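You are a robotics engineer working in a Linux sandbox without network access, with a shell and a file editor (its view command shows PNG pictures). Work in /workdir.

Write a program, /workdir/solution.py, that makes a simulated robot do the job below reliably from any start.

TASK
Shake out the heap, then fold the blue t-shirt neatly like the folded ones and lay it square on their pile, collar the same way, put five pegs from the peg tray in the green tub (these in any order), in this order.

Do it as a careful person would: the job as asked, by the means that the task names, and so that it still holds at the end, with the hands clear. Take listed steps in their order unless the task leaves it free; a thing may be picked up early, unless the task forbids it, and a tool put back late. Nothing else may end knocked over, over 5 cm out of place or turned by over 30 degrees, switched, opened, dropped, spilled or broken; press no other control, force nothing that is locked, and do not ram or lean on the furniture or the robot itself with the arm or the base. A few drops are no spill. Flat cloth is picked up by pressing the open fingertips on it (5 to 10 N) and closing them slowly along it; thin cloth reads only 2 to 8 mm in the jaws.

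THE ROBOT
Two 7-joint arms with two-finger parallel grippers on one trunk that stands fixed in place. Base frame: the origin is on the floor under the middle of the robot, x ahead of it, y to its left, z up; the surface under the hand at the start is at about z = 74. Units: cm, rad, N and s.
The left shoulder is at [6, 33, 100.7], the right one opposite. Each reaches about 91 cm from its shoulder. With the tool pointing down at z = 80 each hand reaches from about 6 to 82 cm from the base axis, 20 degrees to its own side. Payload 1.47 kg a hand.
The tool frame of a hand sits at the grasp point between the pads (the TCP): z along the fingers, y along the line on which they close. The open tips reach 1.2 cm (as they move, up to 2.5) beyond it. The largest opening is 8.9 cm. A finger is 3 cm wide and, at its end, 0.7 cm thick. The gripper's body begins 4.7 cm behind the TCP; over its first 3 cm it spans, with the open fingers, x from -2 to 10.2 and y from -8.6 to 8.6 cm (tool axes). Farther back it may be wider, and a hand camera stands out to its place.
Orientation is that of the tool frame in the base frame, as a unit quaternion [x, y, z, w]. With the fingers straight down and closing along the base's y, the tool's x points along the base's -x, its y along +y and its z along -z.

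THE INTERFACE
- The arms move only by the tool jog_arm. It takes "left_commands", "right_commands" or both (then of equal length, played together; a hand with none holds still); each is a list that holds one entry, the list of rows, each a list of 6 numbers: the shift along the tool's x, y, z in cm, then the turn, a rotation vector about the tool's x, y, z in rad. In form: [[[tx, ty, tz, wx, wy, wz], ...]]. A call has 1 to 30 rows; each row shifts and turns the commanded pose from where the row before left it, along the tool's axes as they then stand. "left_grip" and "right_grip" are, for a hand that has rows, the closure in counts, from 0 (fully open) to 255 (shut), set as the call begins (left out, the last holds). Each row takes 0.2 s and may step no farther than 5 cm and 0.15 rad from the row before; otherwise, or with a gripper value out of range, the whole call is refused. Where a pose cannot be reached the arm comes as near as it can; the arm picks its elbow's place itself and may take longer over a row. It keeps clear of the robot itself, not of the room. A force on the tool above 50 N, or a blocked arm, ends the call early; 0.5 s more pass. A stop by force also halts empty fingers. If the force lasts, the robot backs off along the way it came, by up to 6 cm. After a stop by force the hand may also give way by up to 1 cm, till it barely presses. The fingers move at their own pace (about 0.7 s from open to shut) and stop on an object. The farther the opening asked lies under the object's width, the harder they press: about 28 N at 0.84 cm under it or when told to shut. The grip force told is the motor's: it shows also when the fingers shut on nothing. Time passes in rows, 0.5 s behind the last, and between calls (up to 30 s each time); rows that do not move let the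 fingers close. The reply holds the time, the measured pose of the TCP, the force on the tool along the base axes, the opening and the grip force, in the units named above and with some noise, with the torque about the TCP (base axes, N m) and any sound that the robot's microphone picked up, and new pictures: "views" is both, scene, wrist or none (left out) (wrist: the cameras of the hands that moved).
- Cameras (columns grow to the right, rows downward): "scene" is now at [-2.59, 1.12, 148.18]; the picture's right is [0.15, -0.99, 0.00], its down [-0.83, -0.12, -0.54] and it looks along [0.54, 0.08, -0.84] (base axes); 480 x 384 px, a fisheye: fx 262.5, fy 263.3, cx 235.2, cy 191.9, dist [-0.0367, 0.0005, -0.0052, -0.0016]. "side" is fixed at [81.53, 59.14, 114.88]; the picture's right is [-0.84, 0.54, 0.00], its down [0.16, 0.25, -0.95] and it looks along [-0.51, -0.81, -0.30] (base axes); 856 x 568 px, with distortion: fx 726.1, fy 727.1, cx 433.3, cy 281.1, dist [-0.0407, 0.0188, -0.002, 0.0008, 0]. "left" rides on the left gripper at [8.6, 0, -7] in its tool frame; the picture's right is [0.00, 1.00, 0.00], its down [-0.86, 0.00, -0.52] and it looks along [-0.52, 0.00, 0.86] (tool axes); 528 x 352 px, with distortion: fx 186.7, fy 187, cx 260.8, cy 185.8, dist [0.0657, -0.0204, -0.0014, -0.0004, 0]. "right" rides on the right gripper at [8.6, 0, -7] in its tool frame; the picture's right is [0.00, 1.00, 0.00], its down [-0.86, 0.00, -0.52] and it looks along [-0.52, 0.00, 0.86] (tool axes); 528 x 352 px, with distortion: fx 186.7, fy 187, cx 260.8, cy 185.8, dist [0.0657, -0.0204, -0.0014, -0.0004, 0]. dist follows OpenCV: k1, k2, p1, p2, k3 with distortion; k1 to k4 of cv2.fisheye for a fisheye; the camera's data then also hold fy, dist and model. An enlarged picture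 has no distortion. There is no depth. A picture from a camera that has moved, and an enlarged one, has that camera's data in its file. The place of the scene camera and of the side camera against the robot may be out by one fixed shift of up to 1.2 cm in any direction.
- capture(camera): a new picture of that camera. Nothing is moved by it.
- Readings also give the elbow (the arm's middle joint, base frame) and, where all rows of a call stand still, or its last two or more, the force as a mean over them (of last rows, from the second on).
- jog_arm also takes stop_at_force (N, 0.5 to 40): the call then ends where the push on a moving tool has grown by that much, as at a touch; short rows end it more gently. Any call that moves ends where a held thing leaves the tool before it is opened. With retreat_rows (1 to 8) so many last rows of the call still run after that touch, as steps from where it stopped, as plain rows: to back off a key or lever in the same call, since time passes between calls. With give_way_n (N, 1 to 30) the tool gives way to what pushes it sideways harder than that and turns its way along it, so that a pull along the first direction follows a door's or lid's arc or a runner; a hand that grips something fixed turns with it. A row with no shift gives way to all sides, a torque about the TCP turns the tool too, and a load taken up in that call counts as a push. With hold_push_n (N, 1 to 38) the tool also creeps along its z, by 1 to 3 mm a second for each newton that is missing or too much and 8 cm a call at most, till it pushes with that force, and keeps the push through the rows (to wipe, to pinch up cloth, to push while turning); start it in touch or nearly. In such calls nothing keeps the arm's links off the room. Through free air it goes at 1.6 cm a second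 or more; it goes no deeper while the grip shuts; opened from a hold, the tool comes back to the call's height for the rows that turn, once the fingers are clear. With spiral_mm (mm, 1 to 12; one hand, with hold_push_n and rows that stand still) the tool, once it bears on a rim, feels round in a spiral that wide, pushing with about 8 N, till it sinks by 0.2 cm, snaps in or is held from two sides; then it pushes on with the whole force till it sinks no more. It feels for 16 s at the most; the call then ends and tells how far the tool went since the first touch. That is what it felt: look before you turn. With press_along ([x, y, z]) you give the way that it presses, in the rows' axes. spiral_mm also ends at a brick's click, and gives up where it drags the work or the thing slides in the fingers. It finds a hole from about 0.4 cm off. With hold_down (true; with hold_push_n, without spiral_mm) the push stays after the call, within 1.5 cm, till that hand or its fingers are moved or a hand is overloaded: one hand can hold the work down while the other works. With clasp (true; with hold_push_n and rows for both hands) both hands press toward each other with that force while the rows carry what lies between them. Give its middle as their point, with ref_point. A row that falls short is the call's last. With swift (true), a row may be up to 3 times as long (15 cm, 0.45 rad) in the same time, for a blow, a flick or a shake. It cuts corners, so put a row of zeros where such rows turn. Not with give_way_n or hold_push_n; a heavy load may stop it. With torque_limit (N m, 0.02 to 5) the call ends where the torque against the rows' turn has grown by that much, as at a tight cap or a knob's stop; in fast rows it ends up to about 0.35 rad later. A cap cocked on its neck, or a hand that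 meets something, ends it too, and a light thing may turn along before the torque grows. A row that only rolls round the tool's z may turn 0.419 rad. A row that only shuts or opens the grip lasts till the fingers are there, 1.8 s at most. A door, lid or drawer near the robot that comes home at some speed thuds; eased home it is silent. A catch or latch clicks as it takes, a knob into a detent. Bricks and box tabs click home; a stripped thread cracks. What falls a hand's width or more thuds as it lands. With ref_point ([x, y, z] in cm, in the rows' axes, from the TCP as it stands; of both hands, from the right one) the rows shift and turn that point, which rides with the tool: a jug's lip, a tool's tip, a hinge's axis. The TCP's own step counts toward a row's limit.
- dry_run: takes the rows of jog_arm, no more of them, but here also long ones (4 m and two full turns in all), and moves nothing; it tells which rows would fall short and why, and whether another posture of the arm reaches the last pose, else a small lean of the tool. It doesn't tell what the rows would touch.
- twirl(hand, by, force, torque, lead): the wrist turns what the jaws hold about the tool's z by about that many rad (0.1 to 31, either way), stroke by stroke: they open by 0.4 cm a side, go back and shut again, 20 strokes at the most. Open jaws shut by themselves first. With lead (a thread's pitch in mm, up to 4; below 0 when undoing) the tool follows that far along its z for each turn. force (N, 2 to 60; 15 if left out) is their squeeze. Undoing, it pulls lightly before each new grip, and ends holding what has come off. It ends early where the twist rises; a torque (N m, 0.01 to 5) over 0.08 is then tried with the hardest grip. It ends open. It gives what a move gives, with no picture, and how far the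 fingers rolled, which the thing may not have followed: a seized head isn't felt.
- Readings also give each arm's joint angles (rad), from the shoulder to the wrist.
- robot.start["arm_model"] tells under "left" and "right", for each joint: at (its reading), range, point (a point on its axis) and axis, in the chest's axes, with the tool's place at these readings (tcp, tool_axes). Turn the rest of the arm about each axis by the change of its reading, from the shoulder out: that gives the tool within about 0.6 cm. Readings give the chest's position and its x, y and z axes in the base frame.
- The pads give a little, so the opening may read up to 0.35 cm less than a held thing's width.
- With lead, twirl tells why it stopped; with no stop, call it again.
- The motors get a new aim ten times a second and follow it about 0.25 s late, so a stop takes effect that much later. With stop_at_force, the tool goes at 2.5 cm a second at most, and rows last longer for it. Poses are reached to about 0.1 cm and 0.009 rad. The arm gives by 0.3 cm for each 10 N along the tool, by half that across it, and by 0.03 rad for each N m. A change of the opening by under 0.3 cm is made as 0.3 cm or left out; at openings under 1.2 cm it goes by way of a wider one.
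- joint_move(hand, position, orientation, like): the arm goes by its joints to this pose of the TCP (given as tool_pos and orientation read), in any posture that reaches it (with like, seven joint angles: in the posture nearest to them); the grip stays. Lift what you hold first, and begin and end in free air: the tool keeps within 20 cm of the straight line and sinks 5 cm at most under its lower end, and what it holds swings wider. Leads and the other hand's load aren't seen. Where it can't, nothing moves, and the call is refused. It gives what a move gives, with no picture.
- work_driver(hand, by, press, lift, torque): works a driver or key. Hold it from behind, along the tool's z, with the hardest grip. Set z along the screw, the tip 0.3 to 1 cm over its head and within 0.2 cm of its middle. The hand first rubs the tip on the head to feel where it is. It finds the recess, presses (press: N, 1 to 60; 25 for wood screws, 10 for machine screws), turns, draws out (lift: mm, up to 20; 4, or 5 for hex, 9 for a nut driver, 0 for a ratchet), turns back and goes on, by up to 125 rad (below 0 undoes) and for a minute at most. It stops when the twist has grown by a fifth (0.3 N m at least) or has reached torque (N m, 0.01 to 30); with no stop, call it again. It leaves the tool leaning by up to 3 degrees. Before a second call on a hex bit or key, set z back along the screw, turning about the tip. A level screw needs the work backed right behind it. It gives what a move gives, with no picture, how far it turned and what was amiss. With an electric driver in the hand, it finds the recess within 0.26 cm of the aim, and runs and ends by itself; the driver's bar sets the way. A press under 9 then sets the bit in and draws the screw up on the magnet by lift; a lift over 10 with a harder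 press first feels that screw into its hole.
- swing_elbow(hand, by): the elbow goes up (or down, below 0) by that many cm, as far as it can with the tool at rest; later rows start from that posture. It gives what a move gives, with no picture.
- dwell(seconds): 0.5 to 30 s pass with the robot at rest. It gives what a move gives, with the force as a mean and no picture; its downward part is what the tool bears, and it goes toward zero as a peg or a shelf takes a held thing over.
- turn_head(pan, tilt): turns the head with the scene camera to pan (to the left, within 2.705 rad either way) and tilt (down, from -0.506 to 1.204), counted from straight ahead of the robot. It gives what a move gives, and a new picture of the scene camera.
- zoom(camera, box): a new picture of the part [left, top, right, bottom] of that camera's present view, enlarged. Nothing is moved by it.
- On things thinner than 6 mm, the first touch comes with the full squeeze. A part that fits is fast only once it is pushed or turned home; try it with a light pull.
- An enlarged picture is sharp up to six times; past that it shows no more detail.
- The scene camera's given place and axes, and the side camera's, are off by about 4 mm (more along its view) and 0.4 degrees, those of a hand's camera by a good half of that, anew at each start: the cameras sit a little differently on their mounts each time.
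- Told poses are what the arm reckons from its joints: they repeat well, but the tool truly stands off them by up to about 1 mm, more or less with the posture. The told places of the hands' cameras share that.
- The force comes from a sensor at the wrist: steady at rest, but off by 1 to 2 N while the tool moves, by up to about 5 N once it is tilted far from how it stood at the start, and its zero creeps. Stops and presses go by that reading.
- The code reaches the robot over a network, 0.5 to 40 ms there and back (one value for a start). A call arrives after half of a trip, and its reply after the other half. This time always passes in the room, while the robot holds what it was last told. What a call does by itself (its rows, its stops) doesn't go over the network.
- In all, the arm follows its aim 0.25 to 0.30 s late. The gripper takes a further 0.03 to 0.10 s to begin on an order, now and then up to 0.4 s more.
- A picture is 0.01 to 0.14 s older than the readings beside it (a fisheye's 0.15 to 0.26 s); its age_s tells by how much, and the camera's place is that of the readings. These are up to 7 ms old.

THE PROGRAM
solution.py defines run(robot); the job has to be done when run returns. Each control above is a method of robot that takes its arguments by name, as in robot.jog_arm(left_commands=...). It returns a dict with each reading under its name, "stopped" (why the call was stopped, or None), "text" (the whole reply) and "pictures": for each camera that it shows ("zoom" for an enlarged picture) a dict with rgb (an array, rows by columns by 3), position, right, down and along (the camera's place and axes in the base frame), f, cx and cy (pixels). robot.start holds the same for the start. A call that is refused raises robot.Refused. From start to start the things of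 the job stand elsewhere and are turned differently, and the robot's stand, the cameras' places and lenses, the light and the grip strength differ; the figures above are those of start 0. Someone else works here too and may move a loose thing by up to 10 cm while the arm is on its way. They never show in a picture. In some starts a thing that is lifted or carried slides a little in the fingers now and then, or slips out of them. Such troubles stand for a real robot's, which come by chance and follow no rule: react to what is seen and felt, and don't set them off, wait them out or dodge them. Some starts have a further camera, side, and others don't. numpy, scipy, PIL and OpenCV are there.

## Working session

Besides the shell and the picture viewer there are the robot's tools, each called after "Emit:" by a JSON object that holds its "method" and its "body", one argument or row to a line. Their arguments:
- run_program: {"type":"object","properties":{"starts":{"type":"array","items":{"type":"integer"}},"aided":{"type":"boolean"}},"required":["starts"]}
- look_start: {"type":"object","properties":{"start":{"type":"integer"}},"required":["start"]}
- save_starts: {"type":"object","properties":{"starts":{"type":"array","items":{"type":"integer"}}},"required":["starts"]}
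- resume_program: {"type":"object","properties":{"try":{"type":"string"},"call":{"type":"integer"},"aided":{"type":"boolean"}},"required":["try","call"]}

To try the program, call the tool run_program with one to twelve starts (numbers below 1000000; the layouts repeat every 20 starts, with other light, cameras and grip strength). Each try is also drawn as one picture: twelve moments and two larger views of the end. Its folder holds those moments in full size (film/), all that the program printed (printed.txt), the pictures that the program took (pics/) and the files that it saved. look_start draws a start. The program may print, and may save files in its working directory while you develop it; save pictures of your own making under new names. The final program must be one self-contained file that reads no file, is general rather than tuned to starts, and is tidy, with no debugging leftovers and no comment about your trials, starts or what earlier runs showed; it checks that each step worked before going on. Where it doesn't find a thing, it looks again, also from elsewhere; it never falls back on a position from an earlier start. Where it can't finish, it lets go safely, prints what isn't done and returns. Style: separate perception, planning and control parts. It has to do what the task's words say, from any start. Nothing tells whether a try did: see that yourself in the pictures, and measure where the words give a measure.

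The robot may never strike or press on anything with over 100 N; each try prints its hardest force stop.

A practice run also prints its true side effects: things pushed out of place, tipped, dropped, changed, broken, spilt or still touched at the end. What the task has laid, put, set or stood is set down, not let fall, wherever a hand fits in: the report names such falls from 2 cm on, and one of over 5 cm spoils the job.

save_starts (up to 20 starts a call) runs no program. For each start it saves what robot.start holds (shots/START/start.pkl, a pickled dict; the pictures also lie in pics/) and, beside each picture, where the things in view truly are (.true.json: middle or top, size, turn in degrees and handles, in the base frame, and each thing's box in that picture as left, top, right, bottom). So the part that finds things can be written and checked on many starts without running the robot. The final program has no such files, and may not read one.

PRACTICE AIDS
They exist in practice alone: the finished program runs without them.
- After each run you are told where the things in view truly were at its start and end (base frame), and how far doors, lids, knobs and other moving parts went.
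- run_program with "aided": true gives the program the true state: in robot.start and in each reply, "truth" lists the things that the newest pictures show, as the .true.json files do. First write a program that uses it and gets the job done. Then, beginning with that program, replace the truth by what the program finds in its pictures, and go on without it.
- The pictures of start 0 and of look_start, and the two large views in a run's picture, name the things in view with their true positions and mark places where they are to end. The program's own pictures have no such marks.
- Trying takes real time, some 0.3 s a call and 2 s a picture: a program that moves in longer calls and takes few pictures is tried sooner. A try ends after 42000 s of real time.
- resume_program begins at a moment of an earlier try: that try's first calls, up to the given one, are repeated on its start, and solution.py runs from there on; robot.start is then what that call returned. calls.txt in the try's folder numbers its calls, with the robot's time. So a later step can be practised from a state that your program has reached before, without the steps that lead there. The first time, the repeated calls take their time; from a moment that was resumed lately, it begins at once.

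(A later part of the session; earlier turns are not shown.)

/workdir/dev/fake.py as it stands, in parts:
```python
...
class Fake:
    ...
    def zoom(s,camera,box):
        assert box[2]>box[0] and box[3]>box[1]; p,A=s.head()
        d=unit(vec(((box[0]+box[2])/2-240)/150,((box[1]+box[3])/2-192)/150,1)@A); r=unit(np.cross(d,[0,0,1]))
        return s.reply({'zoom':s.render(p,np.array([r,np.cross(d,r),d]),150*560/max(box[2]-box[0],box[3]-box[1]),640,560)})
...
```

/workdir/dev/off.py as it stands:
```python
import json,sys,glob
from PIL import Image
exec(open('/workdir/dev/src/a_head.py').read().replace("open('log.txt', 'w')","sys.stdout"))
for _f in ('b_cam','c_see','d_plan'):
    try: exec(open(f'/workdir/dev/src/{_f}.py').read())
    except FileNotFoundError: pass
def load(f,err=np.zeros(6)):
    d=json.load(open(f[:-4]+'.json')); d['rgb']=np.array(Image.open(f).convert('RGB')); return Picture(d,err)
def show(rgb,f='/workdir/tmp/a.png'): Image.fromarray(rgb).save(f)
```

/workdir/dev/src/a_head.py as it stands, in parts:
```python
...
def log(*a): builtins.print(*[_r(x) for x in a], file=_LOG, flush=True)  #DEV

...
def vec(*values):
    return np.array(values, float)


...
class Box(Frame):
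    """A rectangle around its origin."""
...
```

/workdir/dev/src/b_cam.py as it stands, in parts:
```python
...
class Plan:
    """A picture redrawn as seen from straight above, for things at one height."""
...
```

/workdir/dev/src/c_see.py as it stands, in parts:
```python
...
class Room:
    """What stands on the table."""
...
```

View /workdir/tmp/a.png

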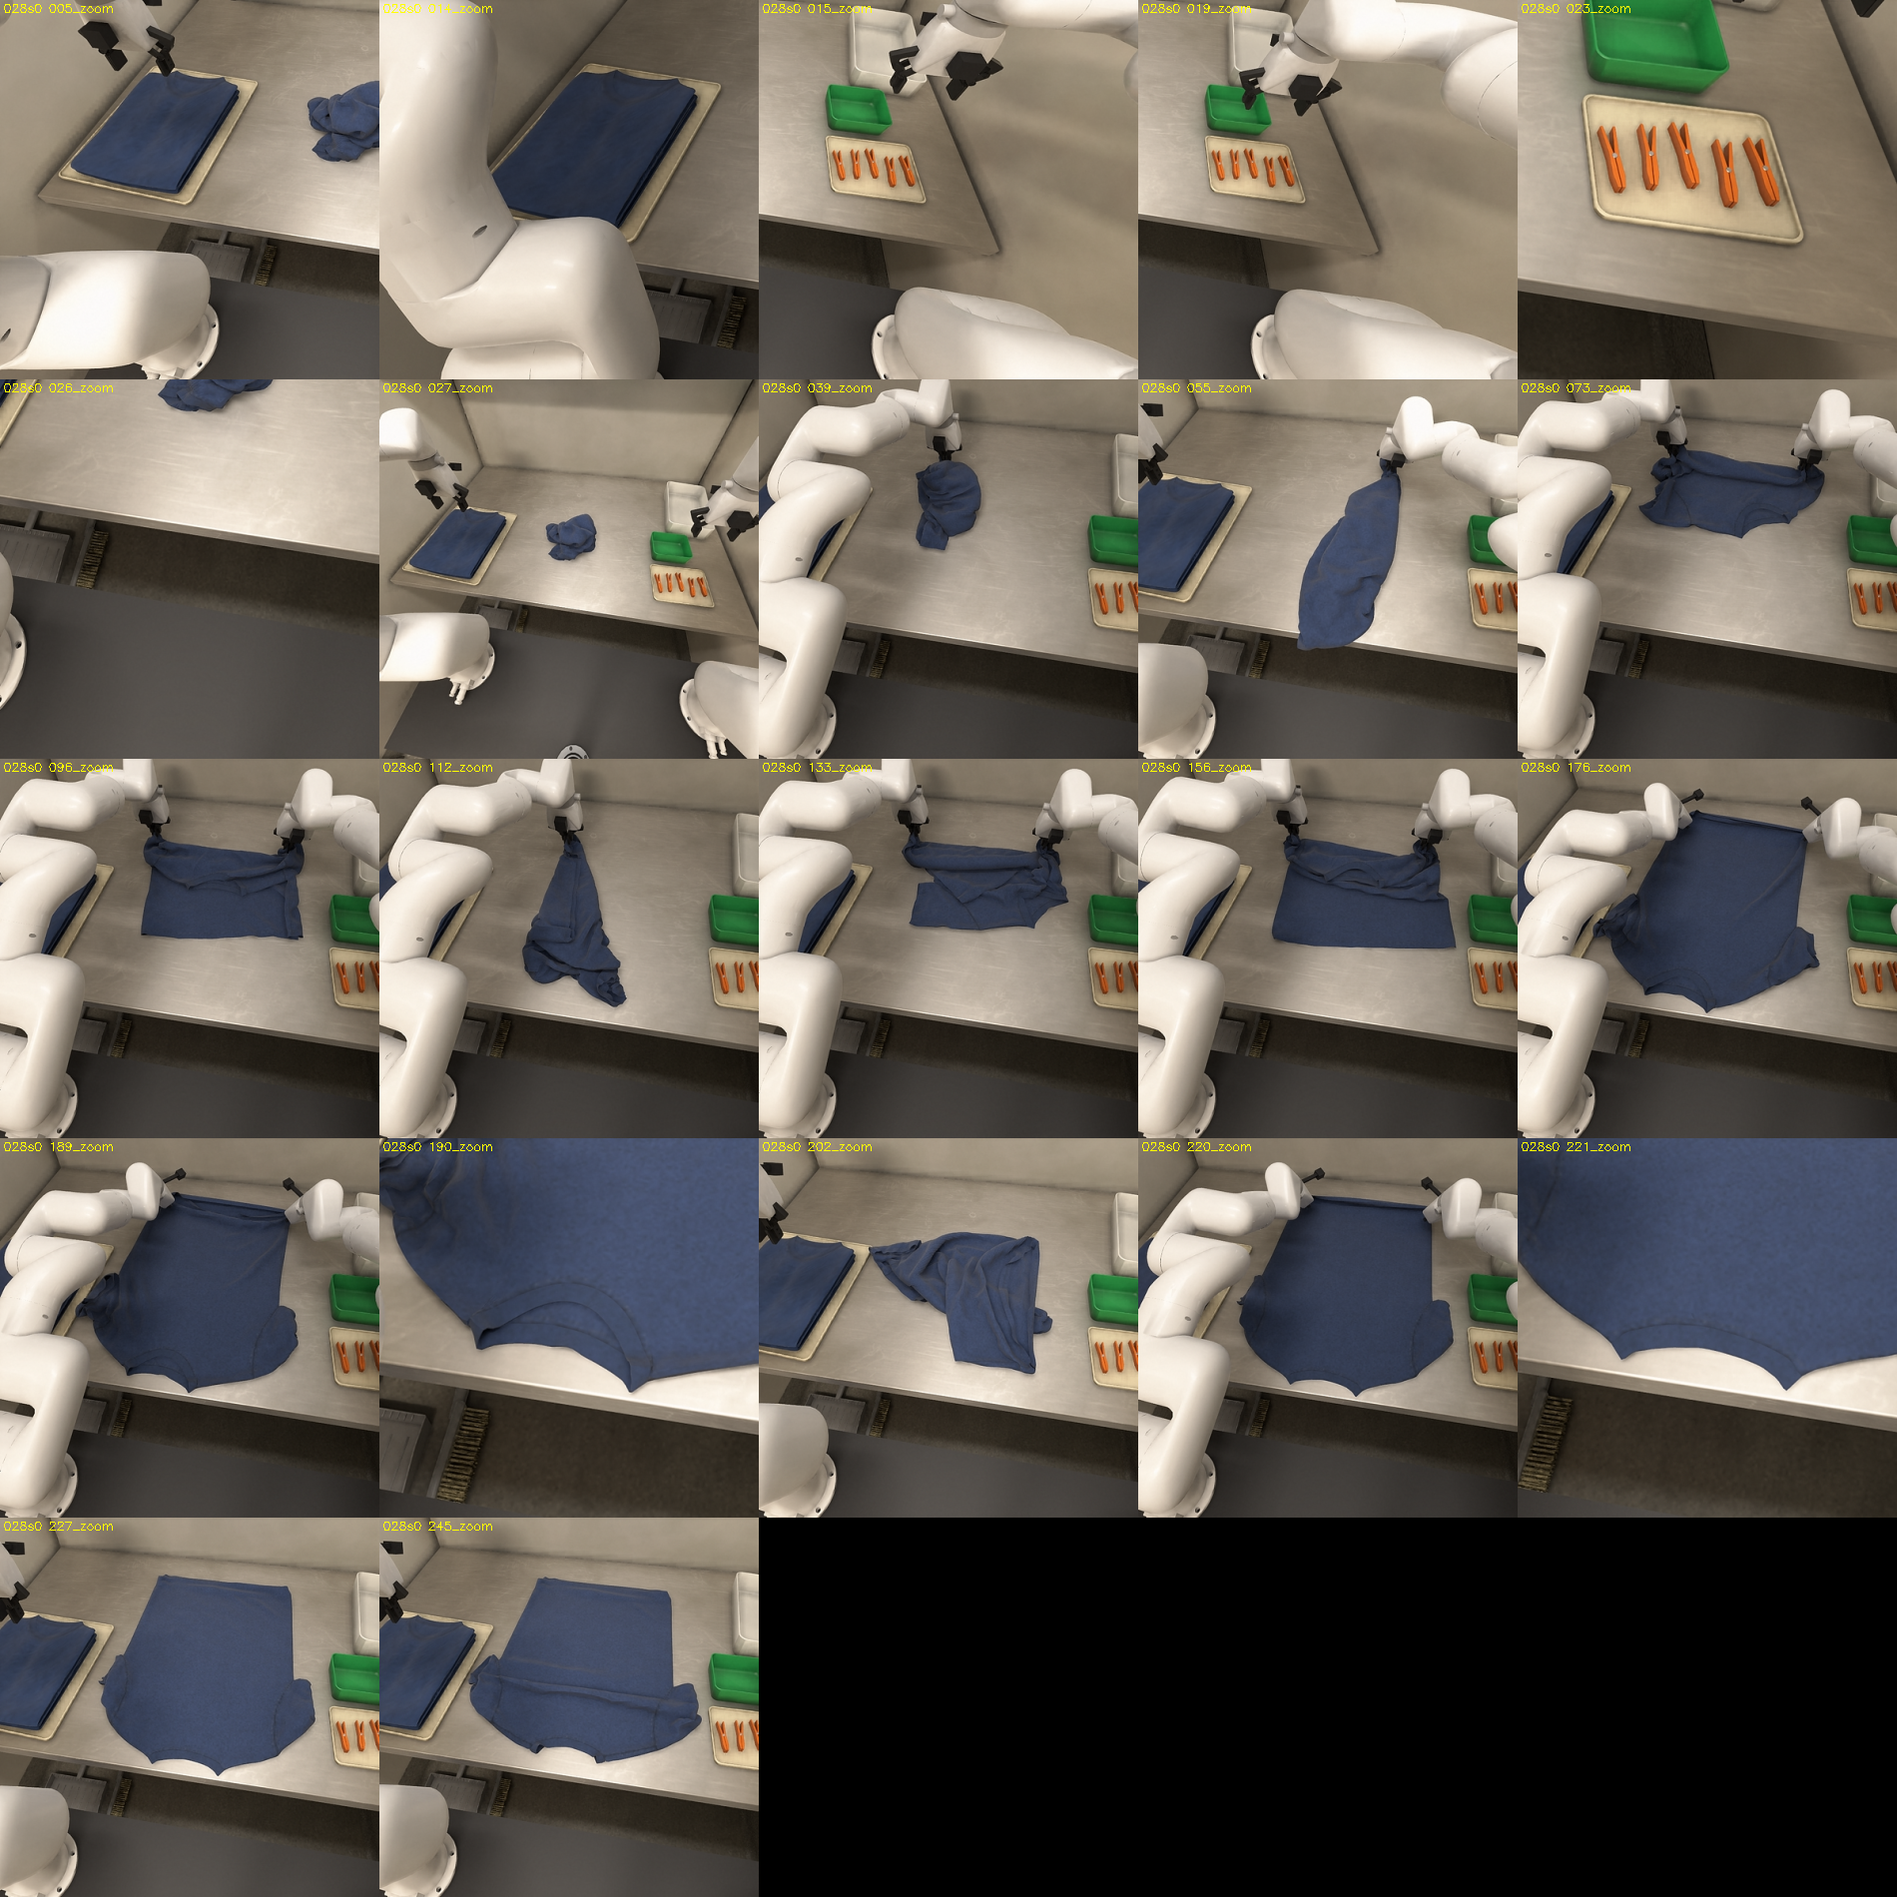

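```bash
cd /workdir; head -60 runs/028_start0/calls.txt | cut -c1-150; cat runs/028_start0/pics/039_zoom.json | head -c 900
```

```text
1 3.1 s joint_move
2 6.8 s joint_move
3 7.9 s turn_head
4 8.0 s zoom
5 9.4 s joint_move
6 10.9 s jog_arm
7 15.4 s jog_arm
8 16.7 s jog_arm
9 18.1 s jog_arm
10 19.6 s jog_arm
11 19.6 s capture
12 19.8 s zoom
13 19.9 s zoom
14 21.1 s joint_move
15 21.1 s capture
16 21.3 s zoom
17 22.9 s joint_move
18 22.9 s capture
19 25.1 s joint_move
20 25.1 s zoom
21 26.8 s joint_move
22 26.9 s zoom
23 27.3 s zoom
24 30.4 s joint_move
25 31.8 s jog_arm
26 33.1 s jog_arm
27 36.3 s jog_arm
28 40.9 s jog_arm
29 42.8 s jog_arm
30 49.4 s jog_arm
31 50.9 s jog_arm
32 51.0 s zoom
33 54.0 s joint_move
34 56.1 s jog_arm
35 57.5 s jog_arm
36 64.1 s jog_arm
37 65.0 s jog_arm
38 67.0 s jog_arm
39 69.9 s joint_move
40 77.5 s jog_arm
41 78.7 s jog_arm
42 85.5 s jog_arm
43 85.5 s zoom
44 88.0 s joint_move
45 89.5 s jog_arm
46 90.9 s jog_arm
47 94.2 s jog_arm
48 100.8 s jog_arm
49 102.8 s jog_arm
50 103.9 s jog_arm
51 105.1 s jog_arm
52 105.9 s jog_arm
53 108.2 s jog_arm
54 108.2 s capture
55 115.0 s jog_arm
56 116.9 s jog_arm
57 117.0 s zoom
58 118.4 s jog_arm
59 119.6 s jog_arm
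60 121.5 s joint_move
{"position": [-1.31, 1.34, 149.83], "right": [0.1491, -0.9888, 0.0], "down": [-0.71, -0.1071, -0.696], "along": [0.6882, 0.1038, -0.7181], "f": 428.3, "cx": 263.2, "cy": 144.7, "age_s": 0.205}
```

```bash
cd /workdir; cat > dev/runs.py <<'EOF'
# exec after off.py: parse a run folder
import re,ast
def nums(s): return [float(x) for x in re.findall(r'-?\d+\.?\d*(?:e-?\d+)?',s)]
def parse(d):
    L=open(d+'/log.txt').read().split('\n'); notes=[]; room=None; err=np.zeros(6)
    for i,l in enumerate(L):
        m=re.match(r'\[(\d+) ([\d.]+)s \d+\] (.*?) L (\[.*?\]) ([\d.]+) (\[.*?\]) R (\[.*?\]) ([\d.]+)',l)
        if m:
            n=dict(call=int(m[1]),tag=m[3],left=vec(*nums(m[4])),right=vec(*nums(m[7])),lo=float(m[5]),ro=float(m[8]),truth=None)
            if L[i+1].startswith('      hem'): n['truth']=np.array(nums(L[i+1].split('open')[0])).reshape(5,3)
            notes.append(n)
        if l.startswith('survey'):
            b=[Box(v[:2],np.radians(v[2]),v[3:]) for v in map(nums,re.findall(r'<(.*?)>',l)[:4])]; e=nums(l)[:2]
            room=Room(e[0],b[0],e[1],b[1],b[2],b[3])
        if l.startswith('   anchors'):
            v=nums(l)[-6:]; err=np.r_[v[:3],np.radians(v[3:])]
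    calls=[l.split() for l in open(d+'/calls.txt')]; zc=[int(c[0]) for c in calls if len(c)>3 and c[3]=='zoom']
    zs=sorted(glob.glob(d+'/pics/*zoom.png')); zc=zc[len(zc)-len(zs):]; out=[]
    for c,f in zip(zc,zs):
        prev=[n for n in notes if n['call']<=c]
        out.append(dict(call=c,file=f,note=prev[-1] if prev else None,err=err,room=room,start=int(d.split('start')[-1])))
    return out,notes
def topview(z,box=(18,98,-38,52),cell=0.27,marks=True,h=74.6):
    P=Plan(load(z['file'],z['err']),h,box,cell); im=np.ascontiguousarray((255*(P.rgb[::-1,::-1]/255.)**0.62).astype(np.uint8))
    px=lambda p:(int((box[3]-p[1])/cell),int((box[1]-p[0])/cell)); z['px']=px
    n=z['note']
    if marks and n and n['truth'] is not None and z['call']-n['call']<3:
        for p,c in zip(n['truth'],[(255,0,0),(255,120,0),(0,255,0),(0,255,255),(255,0,255)]): cv2.circle(im,px(p),3,c,-1)
    cv2.putText(im,f"s{z['start']} c{z['call']} {n['tag'] if n else ''}",(3,im.shape[0]-5),0,0.45,(255,255,0),1)
    return im
def sheet(ims,cols):
    ims=list(ims)
    while len(ims)%cols: ims.append(ims[0]*0)
    show(np.vstack([np.hstack(ims[i:i+cols]) for i in range(0,len(ims),cols)]))
EOF
cat > tmp/v1.py <<'EOF'
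exec(open('/workdir/dev/off.py').read()); exec(open('/workdir/dev/runs.py').read())
ims=[]
for s in sys.argv[2:]:
    Z,N=parse(f'/workdir/runs/{sys.argv[1]}_start{s}')
    ims+=[topview(z,cell=0.33) for z in Z if z['note'] and z['note']['tag'] in('trailed','laid') and z['call']-z['note']['call']<2]
sheet(ims,7)
EOF
python3 tmp/v1.py 028 1 2 3 4 5
```

```text
(no output)
```

View /workdir/tmp/a.png

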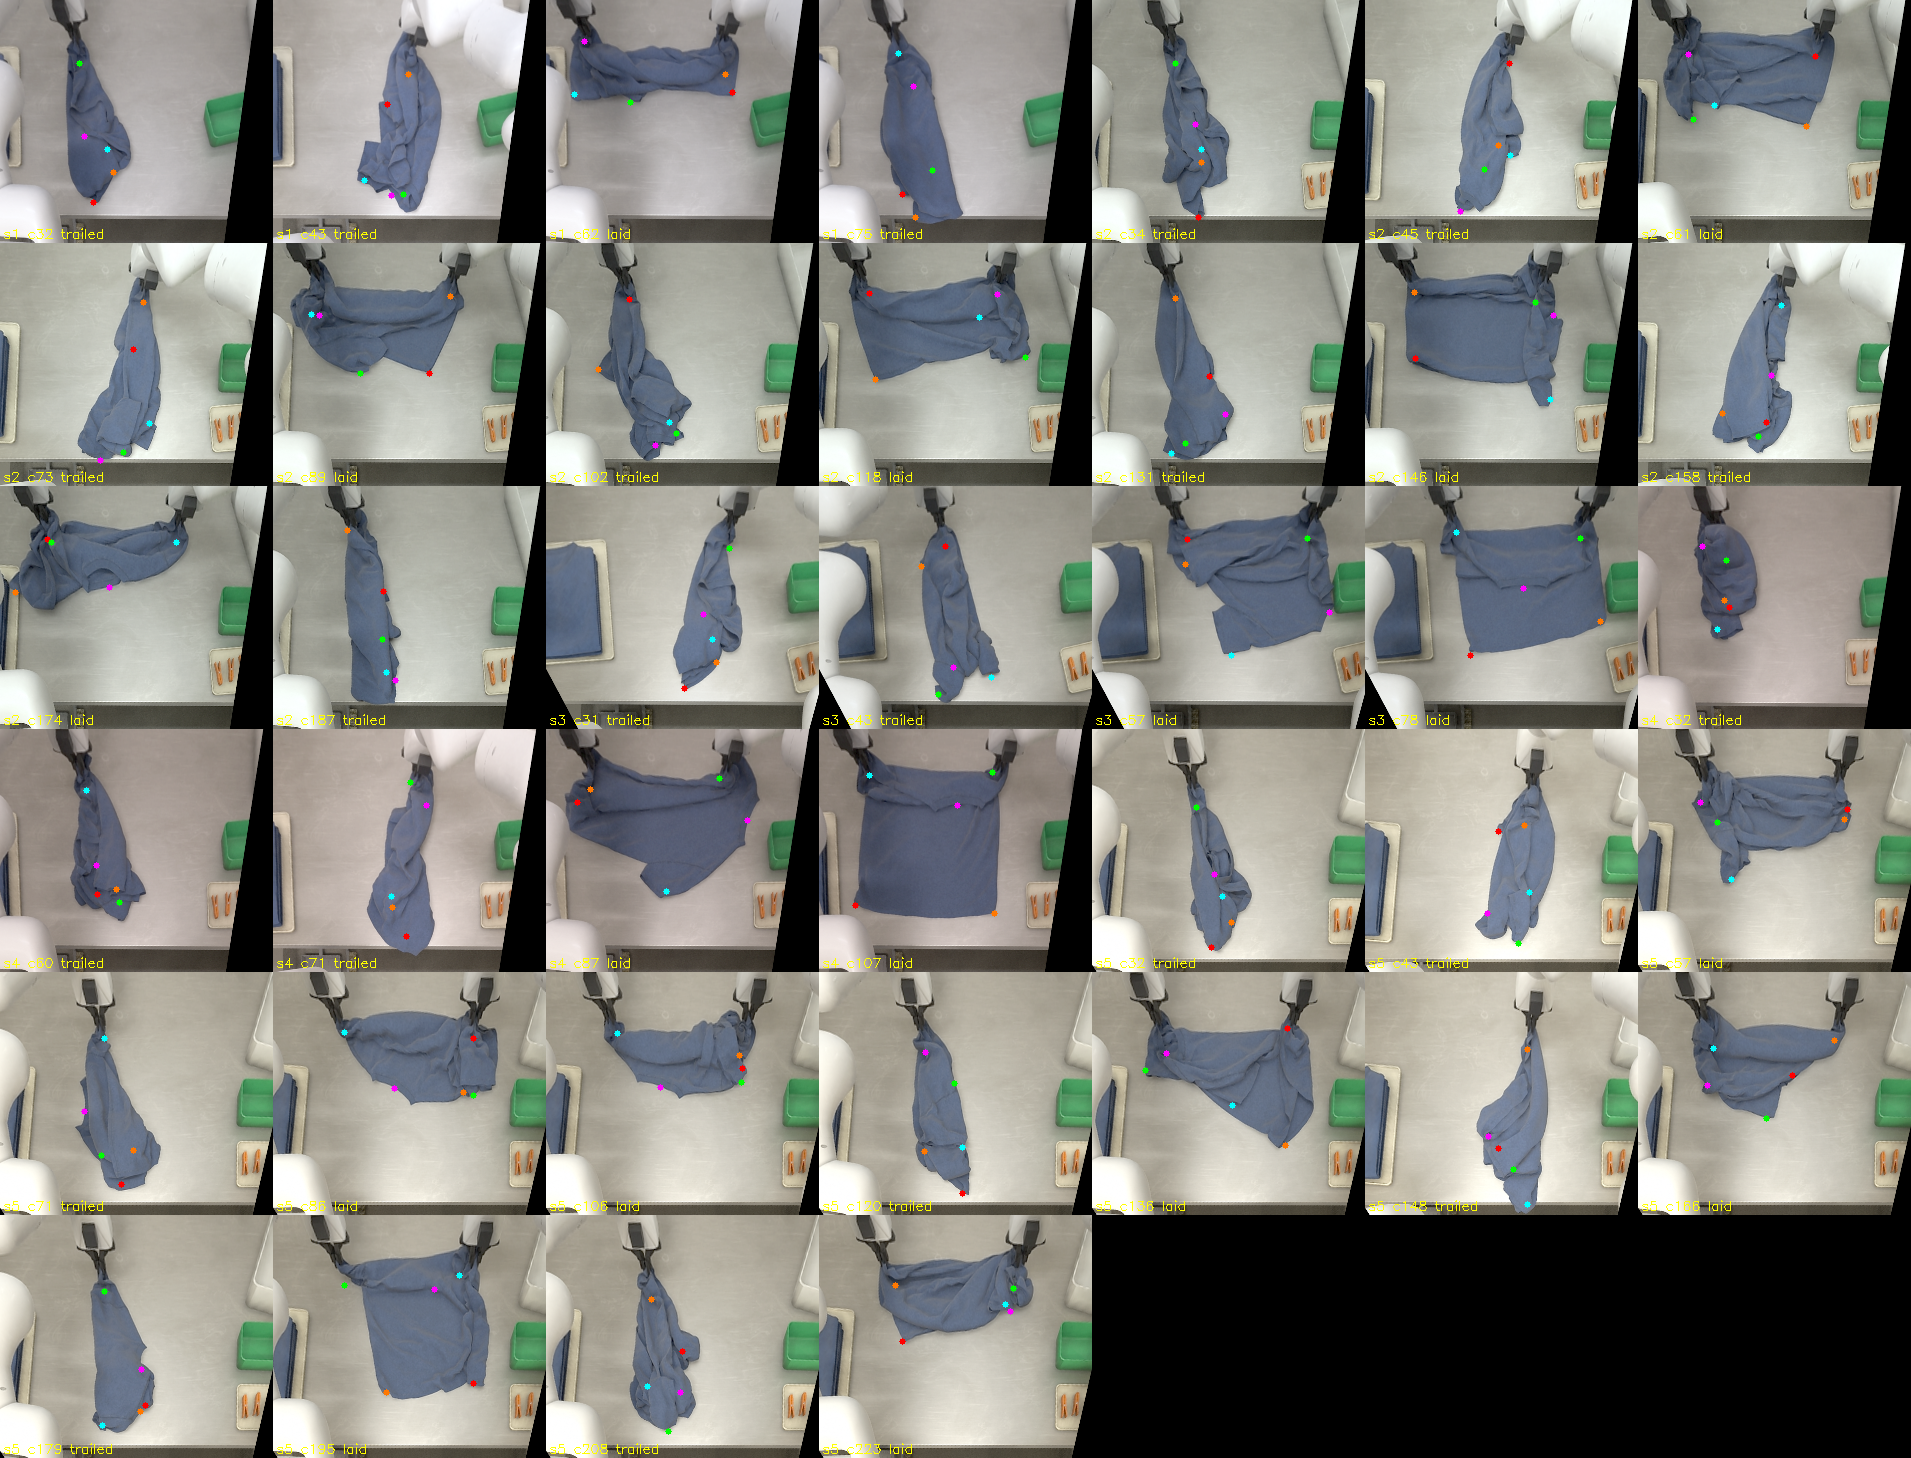

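```bash
cd /workdir; python3 tmp/v1.py 028 0 6 7 8 9 10 11
```

```text
(no output)
```

View /workdir/tmp/a.png

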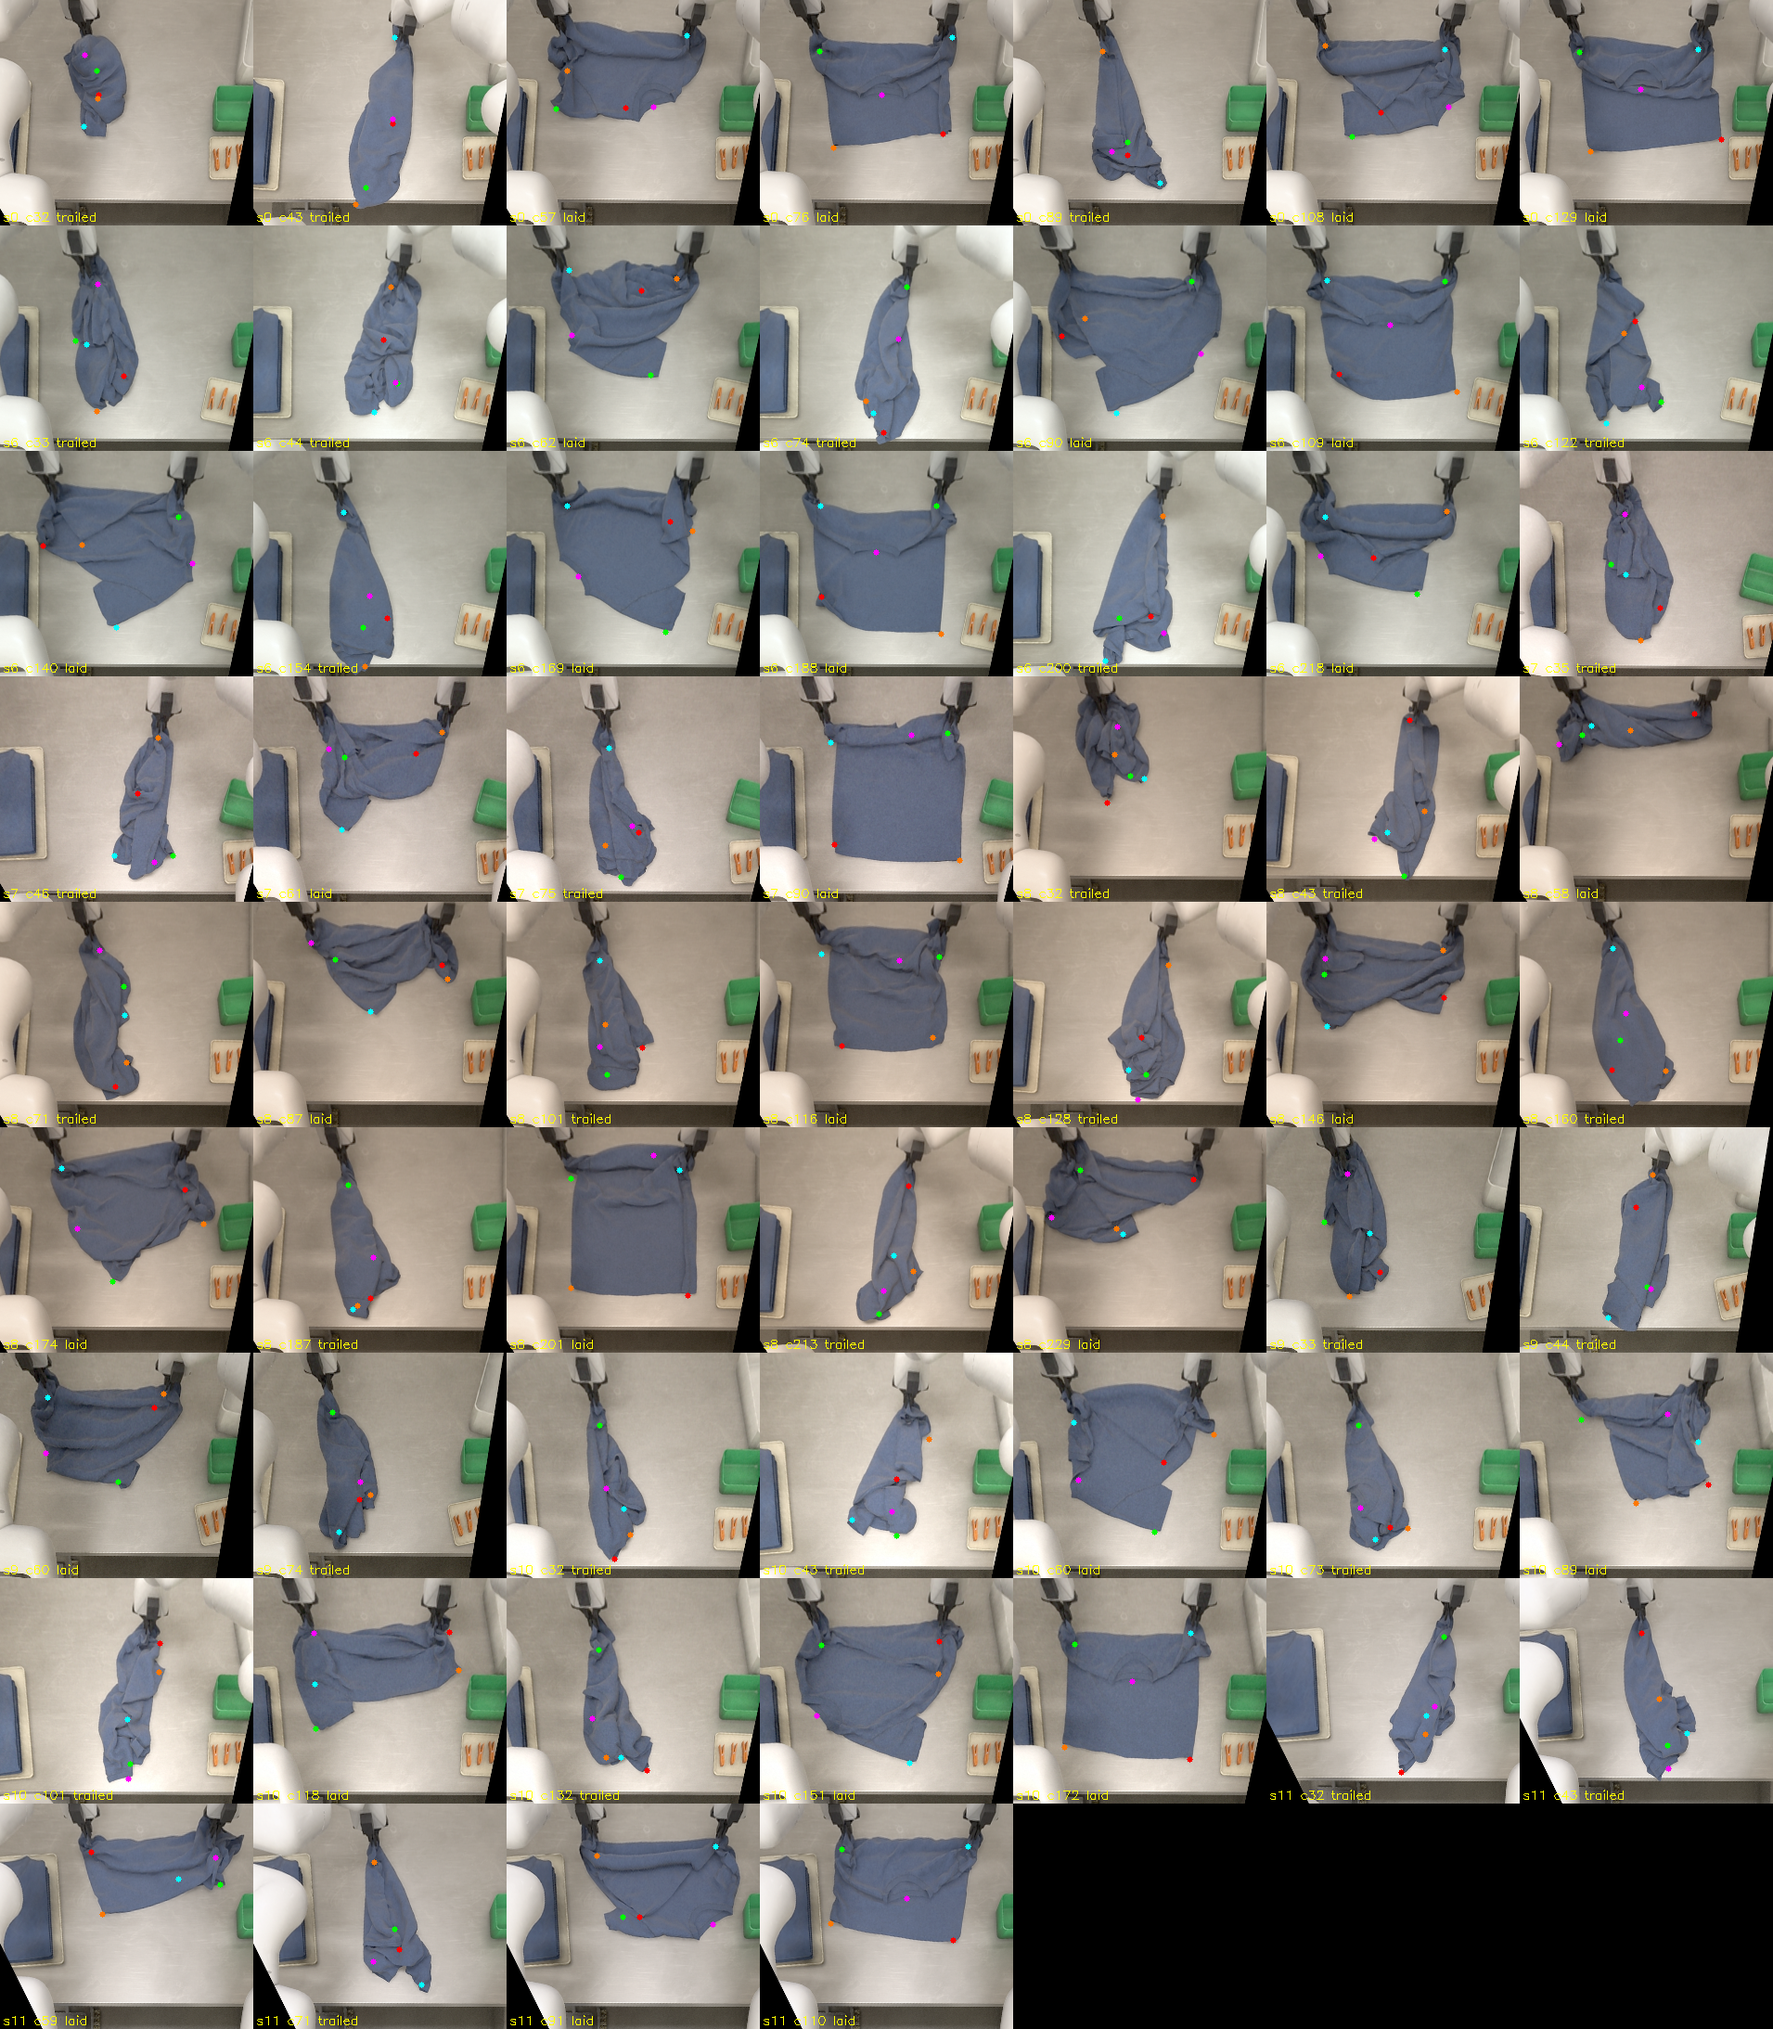

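```bash
cd /workdir; cat > tmp/v2.py <<'EOF'
exec(open('/workdir/dev/off.py').read()); exec(open('/workdir/dev/runs.py').read())
ims=[]
for s in sys.argv[2:]:
    Z,N=parse(f'/workdir/runs/{sys.argv[1]}_start{s}')
    last=-9
    for z in Z:
        if z['note'] and z['note']['tag'] not in('trailed','laid','trouble') and z['call']>last+1 and z['call']>40: ims.append(topview(z,(16,100,-40,54),cell=0.25))
        last=z['call']
sheet(ims,5)
EOF
python3 tmp/v2.py 028 3 4 7 10 11
```

```text
(no output)
```

View /workdir/tmp/a.png

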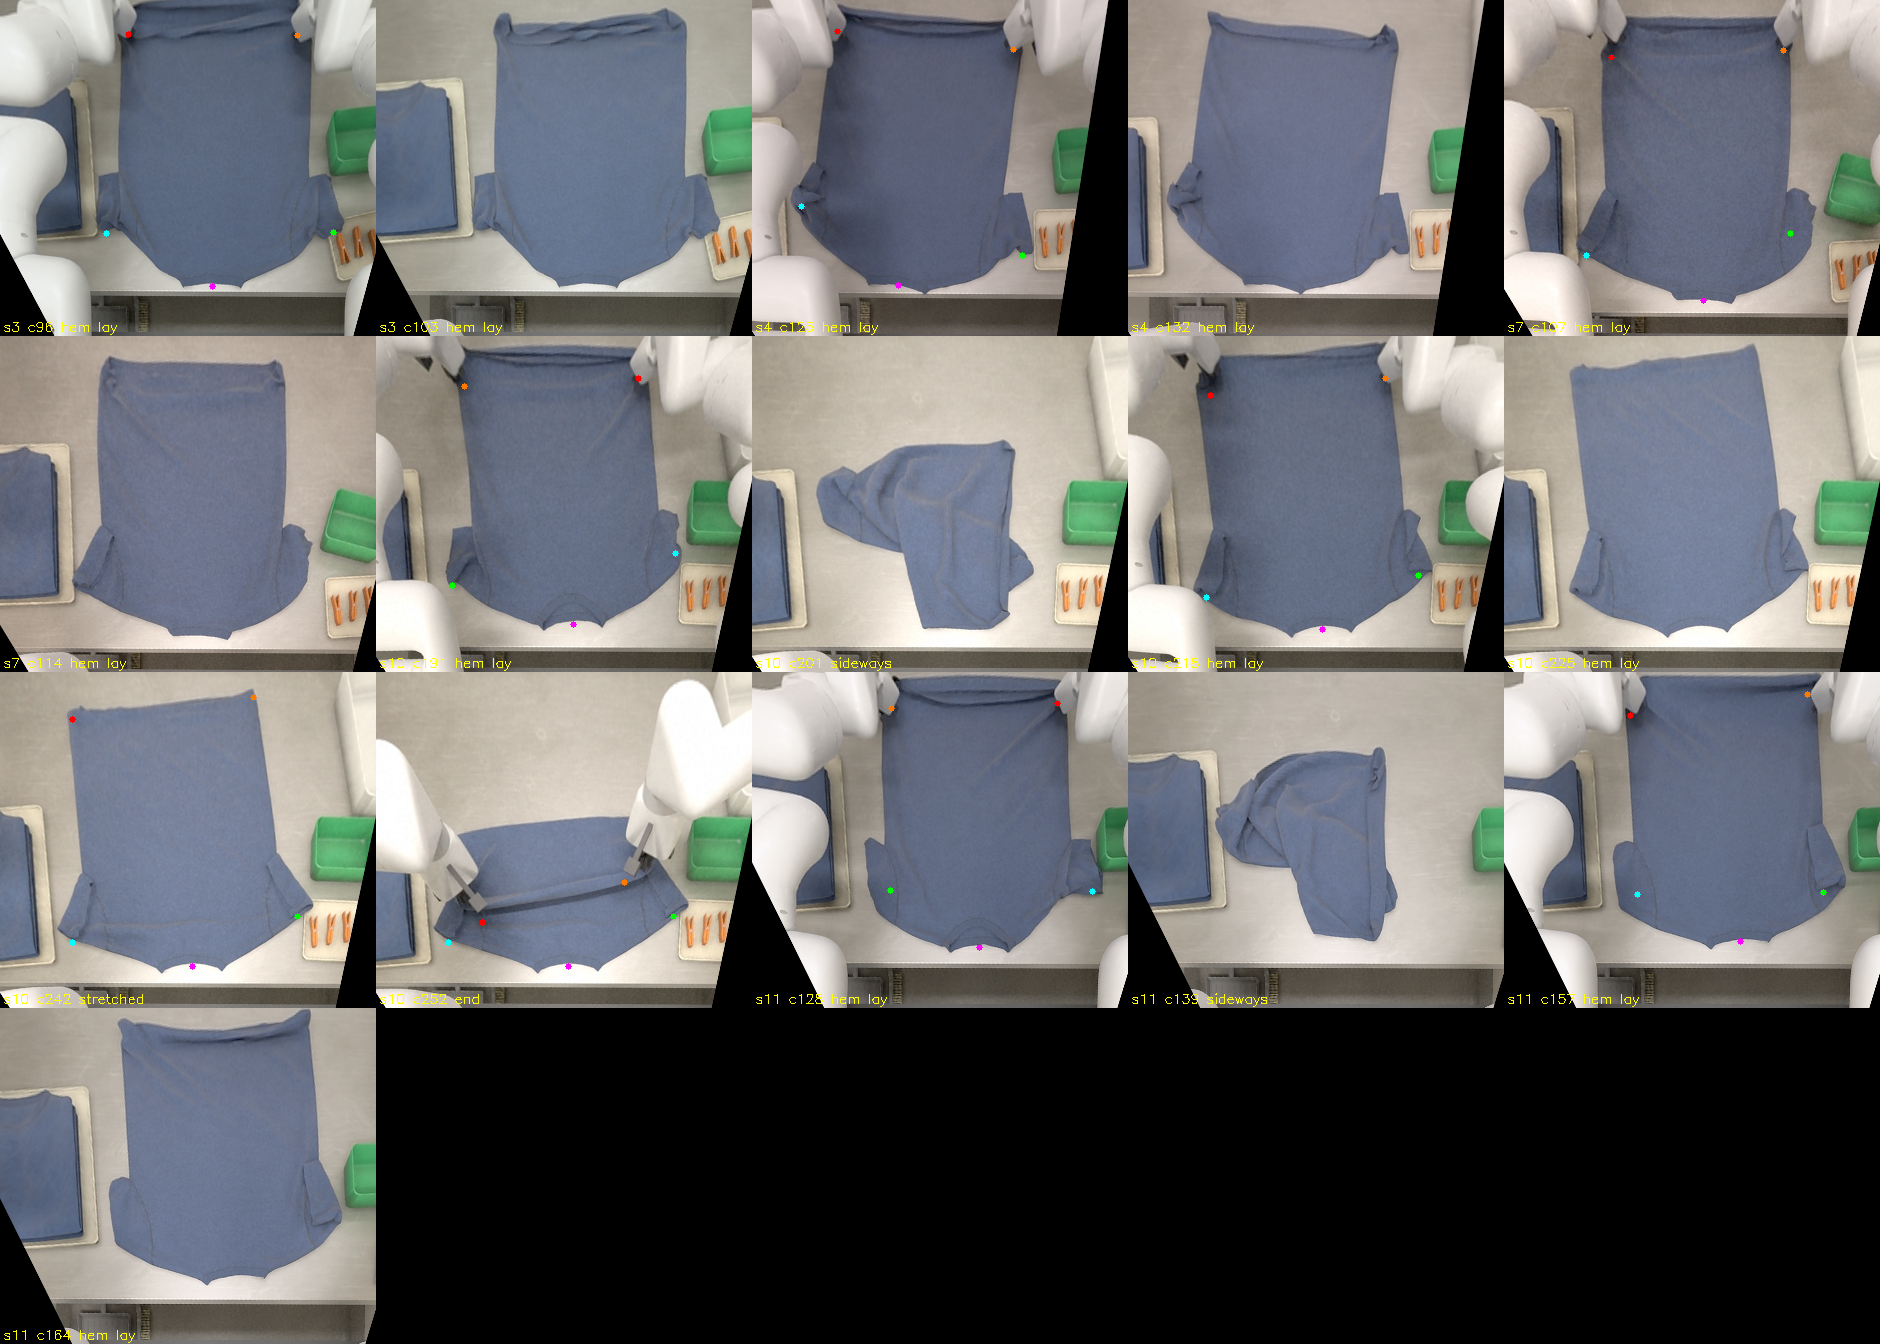

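```bash
cd /workdir; sed -n '/hem lay/,$p' runs/028_start10/log.txt | cut -c1-220 | grep -v Traceback | head -75; sed -n '/hem lay/,$p' runs/028_start7/log.txt | cut -c1-220
```

```text
[190 399.5s 8063] hem lay L [86.7 33.1 76.8] 0.38 [ 0.3 -1.   1.3] R [ 89.4 -12.5  76.8] 0.38 [0.3 1.7 0.6] j1j3 [-0.   0.1] [0.2 0.1]
      hem [[89.4, -11.7, 78.0], [87.5, 31.9, 78.0]] slv [[37.6, 35.0, 74.3], [45.6, -20.8, 74.3]] neck [27.9, 4.6, 74.2] open 0.86 top 80.4
   fit <[27.5  3.4] 5.7 > 99.3 neck 1.0 shoulders True True
   FACING 0.03 truth front True
[195 414.8s 8306] sideways L [73.5 -7.  76.5] 0.38 [-0.9 -0.2  0.8] R [27.6 -7.  76.4] 0.38 [1.1 0.8 0. ] j1j3 [0.4 0.2] [0.3 0.6]
      hem [[28.3, -7.6, 77.3], [72.0, -8.0, 77.1]] slv [[57.7, 33.0, 74.1], [41.7, -14.7, 75.7]] neck [50.6, 7.7, 75.1] open 0.46 top 79.1
   fit <[50.1 57.3] -90.4 > -29.1 hem False
   pinch [['left', array([30.7, -8.9]), -45.0, 0.0, 0.07], ['right', array([72. , -9.2]), 183.15, 0.0, -0.07]]
[206 440.5s 8495] shut L [31.  -8.9 74.3] 0.49 [1.7 0.6 6.9] R [72.1 -8.9 74.1] 0.28 [-0.5  1.4  7.1] j1j3 [0.6 0.5] [0.2 0.2]
      hem [[30.0, -7.9, 75.7], [69.8, -8.8, 75.7]] slv [[58.5, 32.2, 74.1], [41.1, -15.7, 75.9]] neck [50.4, 6.8, 75.0] open 0.45 top 78.5
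   span 40.11 pull 0.31 slack 0.92
   span 41.62 pull 0.11 slack 0.92
   span 43.29 pull 1.49 slack 0.92
   span 44.42 pull 2.79 slack 0.92
[214 455.8s 8687] hem hang L [ 44.   29.5 144.9] 0.38 [ 0.6 -1.1 -0.2] R [ 46.9 -14.1 145. ] 0.24 [ 0.1  1.2 -0.2] j1j3 [ 0.2 -0.1] [0.4 0.1]
      hem [[43.2, 31.1, 146.1], [45.9, -12.5, 146.9]] slv [[46.9, -15.0, 91.2], [42.2, 35.4, 90.7]] neck [45.9, 8.1, 81.1] open 0.09 top 148.0
[217 465.5s 8817] hem lay L [86.8 32.2 76.7] 0.45 [ 0.3 -1.6  0.3] R [ 89.3 -11.3  76.5] 0.24 [-0.2  1.6 -0.2] j1j3 [ 0.1 -0.1] [ 0.3 -0. ]
      hem [[85.1, 33.3, 77.6], [89.5, -10.3, 79.0]] slv [[40.1, -18.7, 76.6], [34.6, 34.3, 75.5]] neck [26.7, 5.5, 74.2] open 0.89 top 80.3
   fit <[25.9  5.1] 6.9 > 97.2 neck 1.0 shoulders True True
   FACING 0.01 truth front False
   pinch [['left', array([36.4, 36.2]), 23.42, 0.0, -0.07], ['right', array([ 39.5, -18.6]), -43.29, 0.0, 0.07]]
[230 485.6s 8938] shut L [36.7 36.2 74.3] 0.38 [ 0.5 -1.   7. ] R [ 39.8 -18.5  74.3] 0.35 [0.5 1.3 7.4] j1j3 [ 0.  -0.1] [0.2 0.2]
      hem [[89.4, 36.2, 74.2], [95.5, -8.9, 75.2]] slv [[40.3, -18.9, 75.4], [34.1, 35.0, 75.0]] neck [27.0, 6.1, 74.2] open 0.93 top 77.1
   span 55.42 pull 0.72 slack 0.9
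   span 57.03 pull 1.43 slack 0.9
   span 58.22 pull 2.72 slack 0.9
[235 492.9s 9055] taut L [36.  37.8 79.2] 0.38 [ 0.3 -1.8  0.3] R [ 39.3 -20.4  79.1] 0.35 [-0.1  1.8 -0.4] j1j3 [-0.1 -0.1] [0.2 0.2]
      hem [[88.1, 35.9, 74.2], [93.7, -9.3, 75.2]] slv [[39.8, -20.8, 80.2], [33.5, 36.5, 79.9]] neck [29.2, 5.8, 74.2] open 0.88 top 81.7
[242 500.3s 9108] stretched L [ 42.   48.  102.1] 2.52 [ 0.  -0.2  0.1] R [ 42. -32. 102.] 2.55 [-0.3  0.3  0.2] j1j3 [-0.2 -0.2] [0. 0.]
      hem [[88.1, 35.9, 74.2], [93.7, -9.3, 75.2]] slv [[38.9, -20.4, 76.8], [32.3, 35.9, 75.8]] neck [26.4, 5.8, 74.2] open 0.92 top 77.5
   fit <[24.6  5.9] 6.2 > 155.1 sleeves [31.65, 31.54]
   pinch [['left', array([87.3, 35.6]), 6.16, 0.45, -0.04], ['right', array([ 87.7, -10. ]), 7.16, 0.66, -0.03]]
[247 512.4s 9176] shut L [87.3 35.2 74.7] 0.35 [ 0.8 -1.3  6.7] R [88.2 -9.6 75. ] 0.24 [-1.1  0.3  7.3] j1j3 [-0. -0.] [0.3 0.1]
      hem [[88.6, 35.4, 75.5], [93.3, -10.1, 74.9]] slv [[39.0, -20.3, 76.7], [32.4, 35.9, 75.8]] neck [26.4, 5.8, 74.2] open 0.92 top 77.4
   slack 1.8 tension 1.5
   beyond [0.1 0.3 0.6 1.  1.1 1.1 1.1 1.2 1.3 1.2 1.3 1.3 1.3 1.3 1.3 1.3 1.3 1.2 1.1]
   overshoot {'left': 1.26, 'right': 0.81} further {'left': -9, 'right': -9} tension 9.56
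  File "solution.py", line 1493, in run
    amiss = job.shirt()
  File "solution.py", line 1479, in shirt
    self.stack(self.fold(self.spread()))
               ~~~~~~~~~^^^^^^^^^^^^^^^
  File "solution.py", line 1273, in fold
    frame = self.fold_across(shirt, length)
  File "solution.py", line 1241, in fold_across
    self.turn_over(flap)
    ~~~~~~~~~~~~~~^^^^^^
  File "solution.py", line 1210, in turn_over
    arms.move(*[flap.aims(-0.3, 0.6), flap.aims(0.15, 0.85), flap.aims(-0.55, 0.5)] * again,
               ~~~~~~~~~~~~~~~~~~~~~~~~~~~~~~~~~~~~~~~~~~~~~~~~~~~~~~~~~~~~~~~~~~~~~^~~~~~~
TypeError: can't multiply sequence by non-int of type 'numpy.bool'

[252 522.7s 9322] end L [38.6 28.5 79.7] 0.32 [ 1.  -4.5  0.1] R [ 47.5 -12.4  79.3] 0.24 [-1.2  4.8  0.2] j1j3 [-0.   0.2] [-0.1  0.6]
      hem [[37.4, 27.3, 79.8], [47.4, -8.1, 77.0]] slv [[39.0, -20.3, 76.7], [32.4, 35.9, 75.8]] neck [26.4, 5.8, 74.2] open 0.51 top 81.9
[106 222.2s 5291] hem lay L [87.2 25.7 76.5] 0.35 [-1.  -0.9  0.3] R [ 88.6 -15.8  76.6] 0.27 [ 1.2 -0.6 -0.2] j1j3 [0.  0.1] [0.1 0.1]
      hem [[85.6, 27.1, 75.5], [87.4, -15.9, 78.1]] slv [[41.7, -17.7, 74.6], [36.1, 33.3, 75.9]] neck [24.8, 4.1, 74.2] open 0.87 top 79.5
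   fit <[25.8 -0.4] 7.5 > 70.2 neck 0.5 shoulders True True
   FACING 0.01 truth front False
   pinch [['left', array([36.7, 33. ]), 63.09, 0.0, -0.07], ['right', array([ 39.3, -22. ]), -14.72, 0.0, 0.07]]
   STOPPED jog_arm stopped in row 4 (left hand): the force on the tool passed its limit at 53 N (the readings are from after the stop); the commanded pose is now the measured one
TROUBLE a hand was stopped on its way: stopped in row 4 (left hand): the force on the tool passed its limit at 53 N (the readings are from after the stop); the commanded pose is now the measured one
[117 237.6s 5383] trouble L [36.7 32.9 75.3] 3.89 [-0.1  0.3  0.6] R [ 39.3 -22.   75.3] 3.89 [-0.2 -0.4  0. ] j1j3 [ 0. -0.] [0.2 0.1]
      hem [[87.5, 26.5, 76.8], [90.2, -14.7, 76.7]] slv [[41.7, -17.6, 74.6], [36.2, 33.2, 75.8]] neck [24.8, 4.1, 74.2] open 0.91 top 76.8
[122 243.6s 5420] end L [ 42.  48. 102.] 3.08 [-0.3  0.   0.1] R [ 42. -32. 102.] 3.08 [ 0.1 -0.1  0.1] j1j3 [-0.2 -0.2] [0. 0.]
      hem [[87.5, 26.5, 76.8], [90.2, -14.7, 76.7]] slv [[41.7, -17.7, 74.6], [36.1, 33.2, 75.8]] neck [24.8, 4.1, 74.2] open 0.91 top 76.8
```

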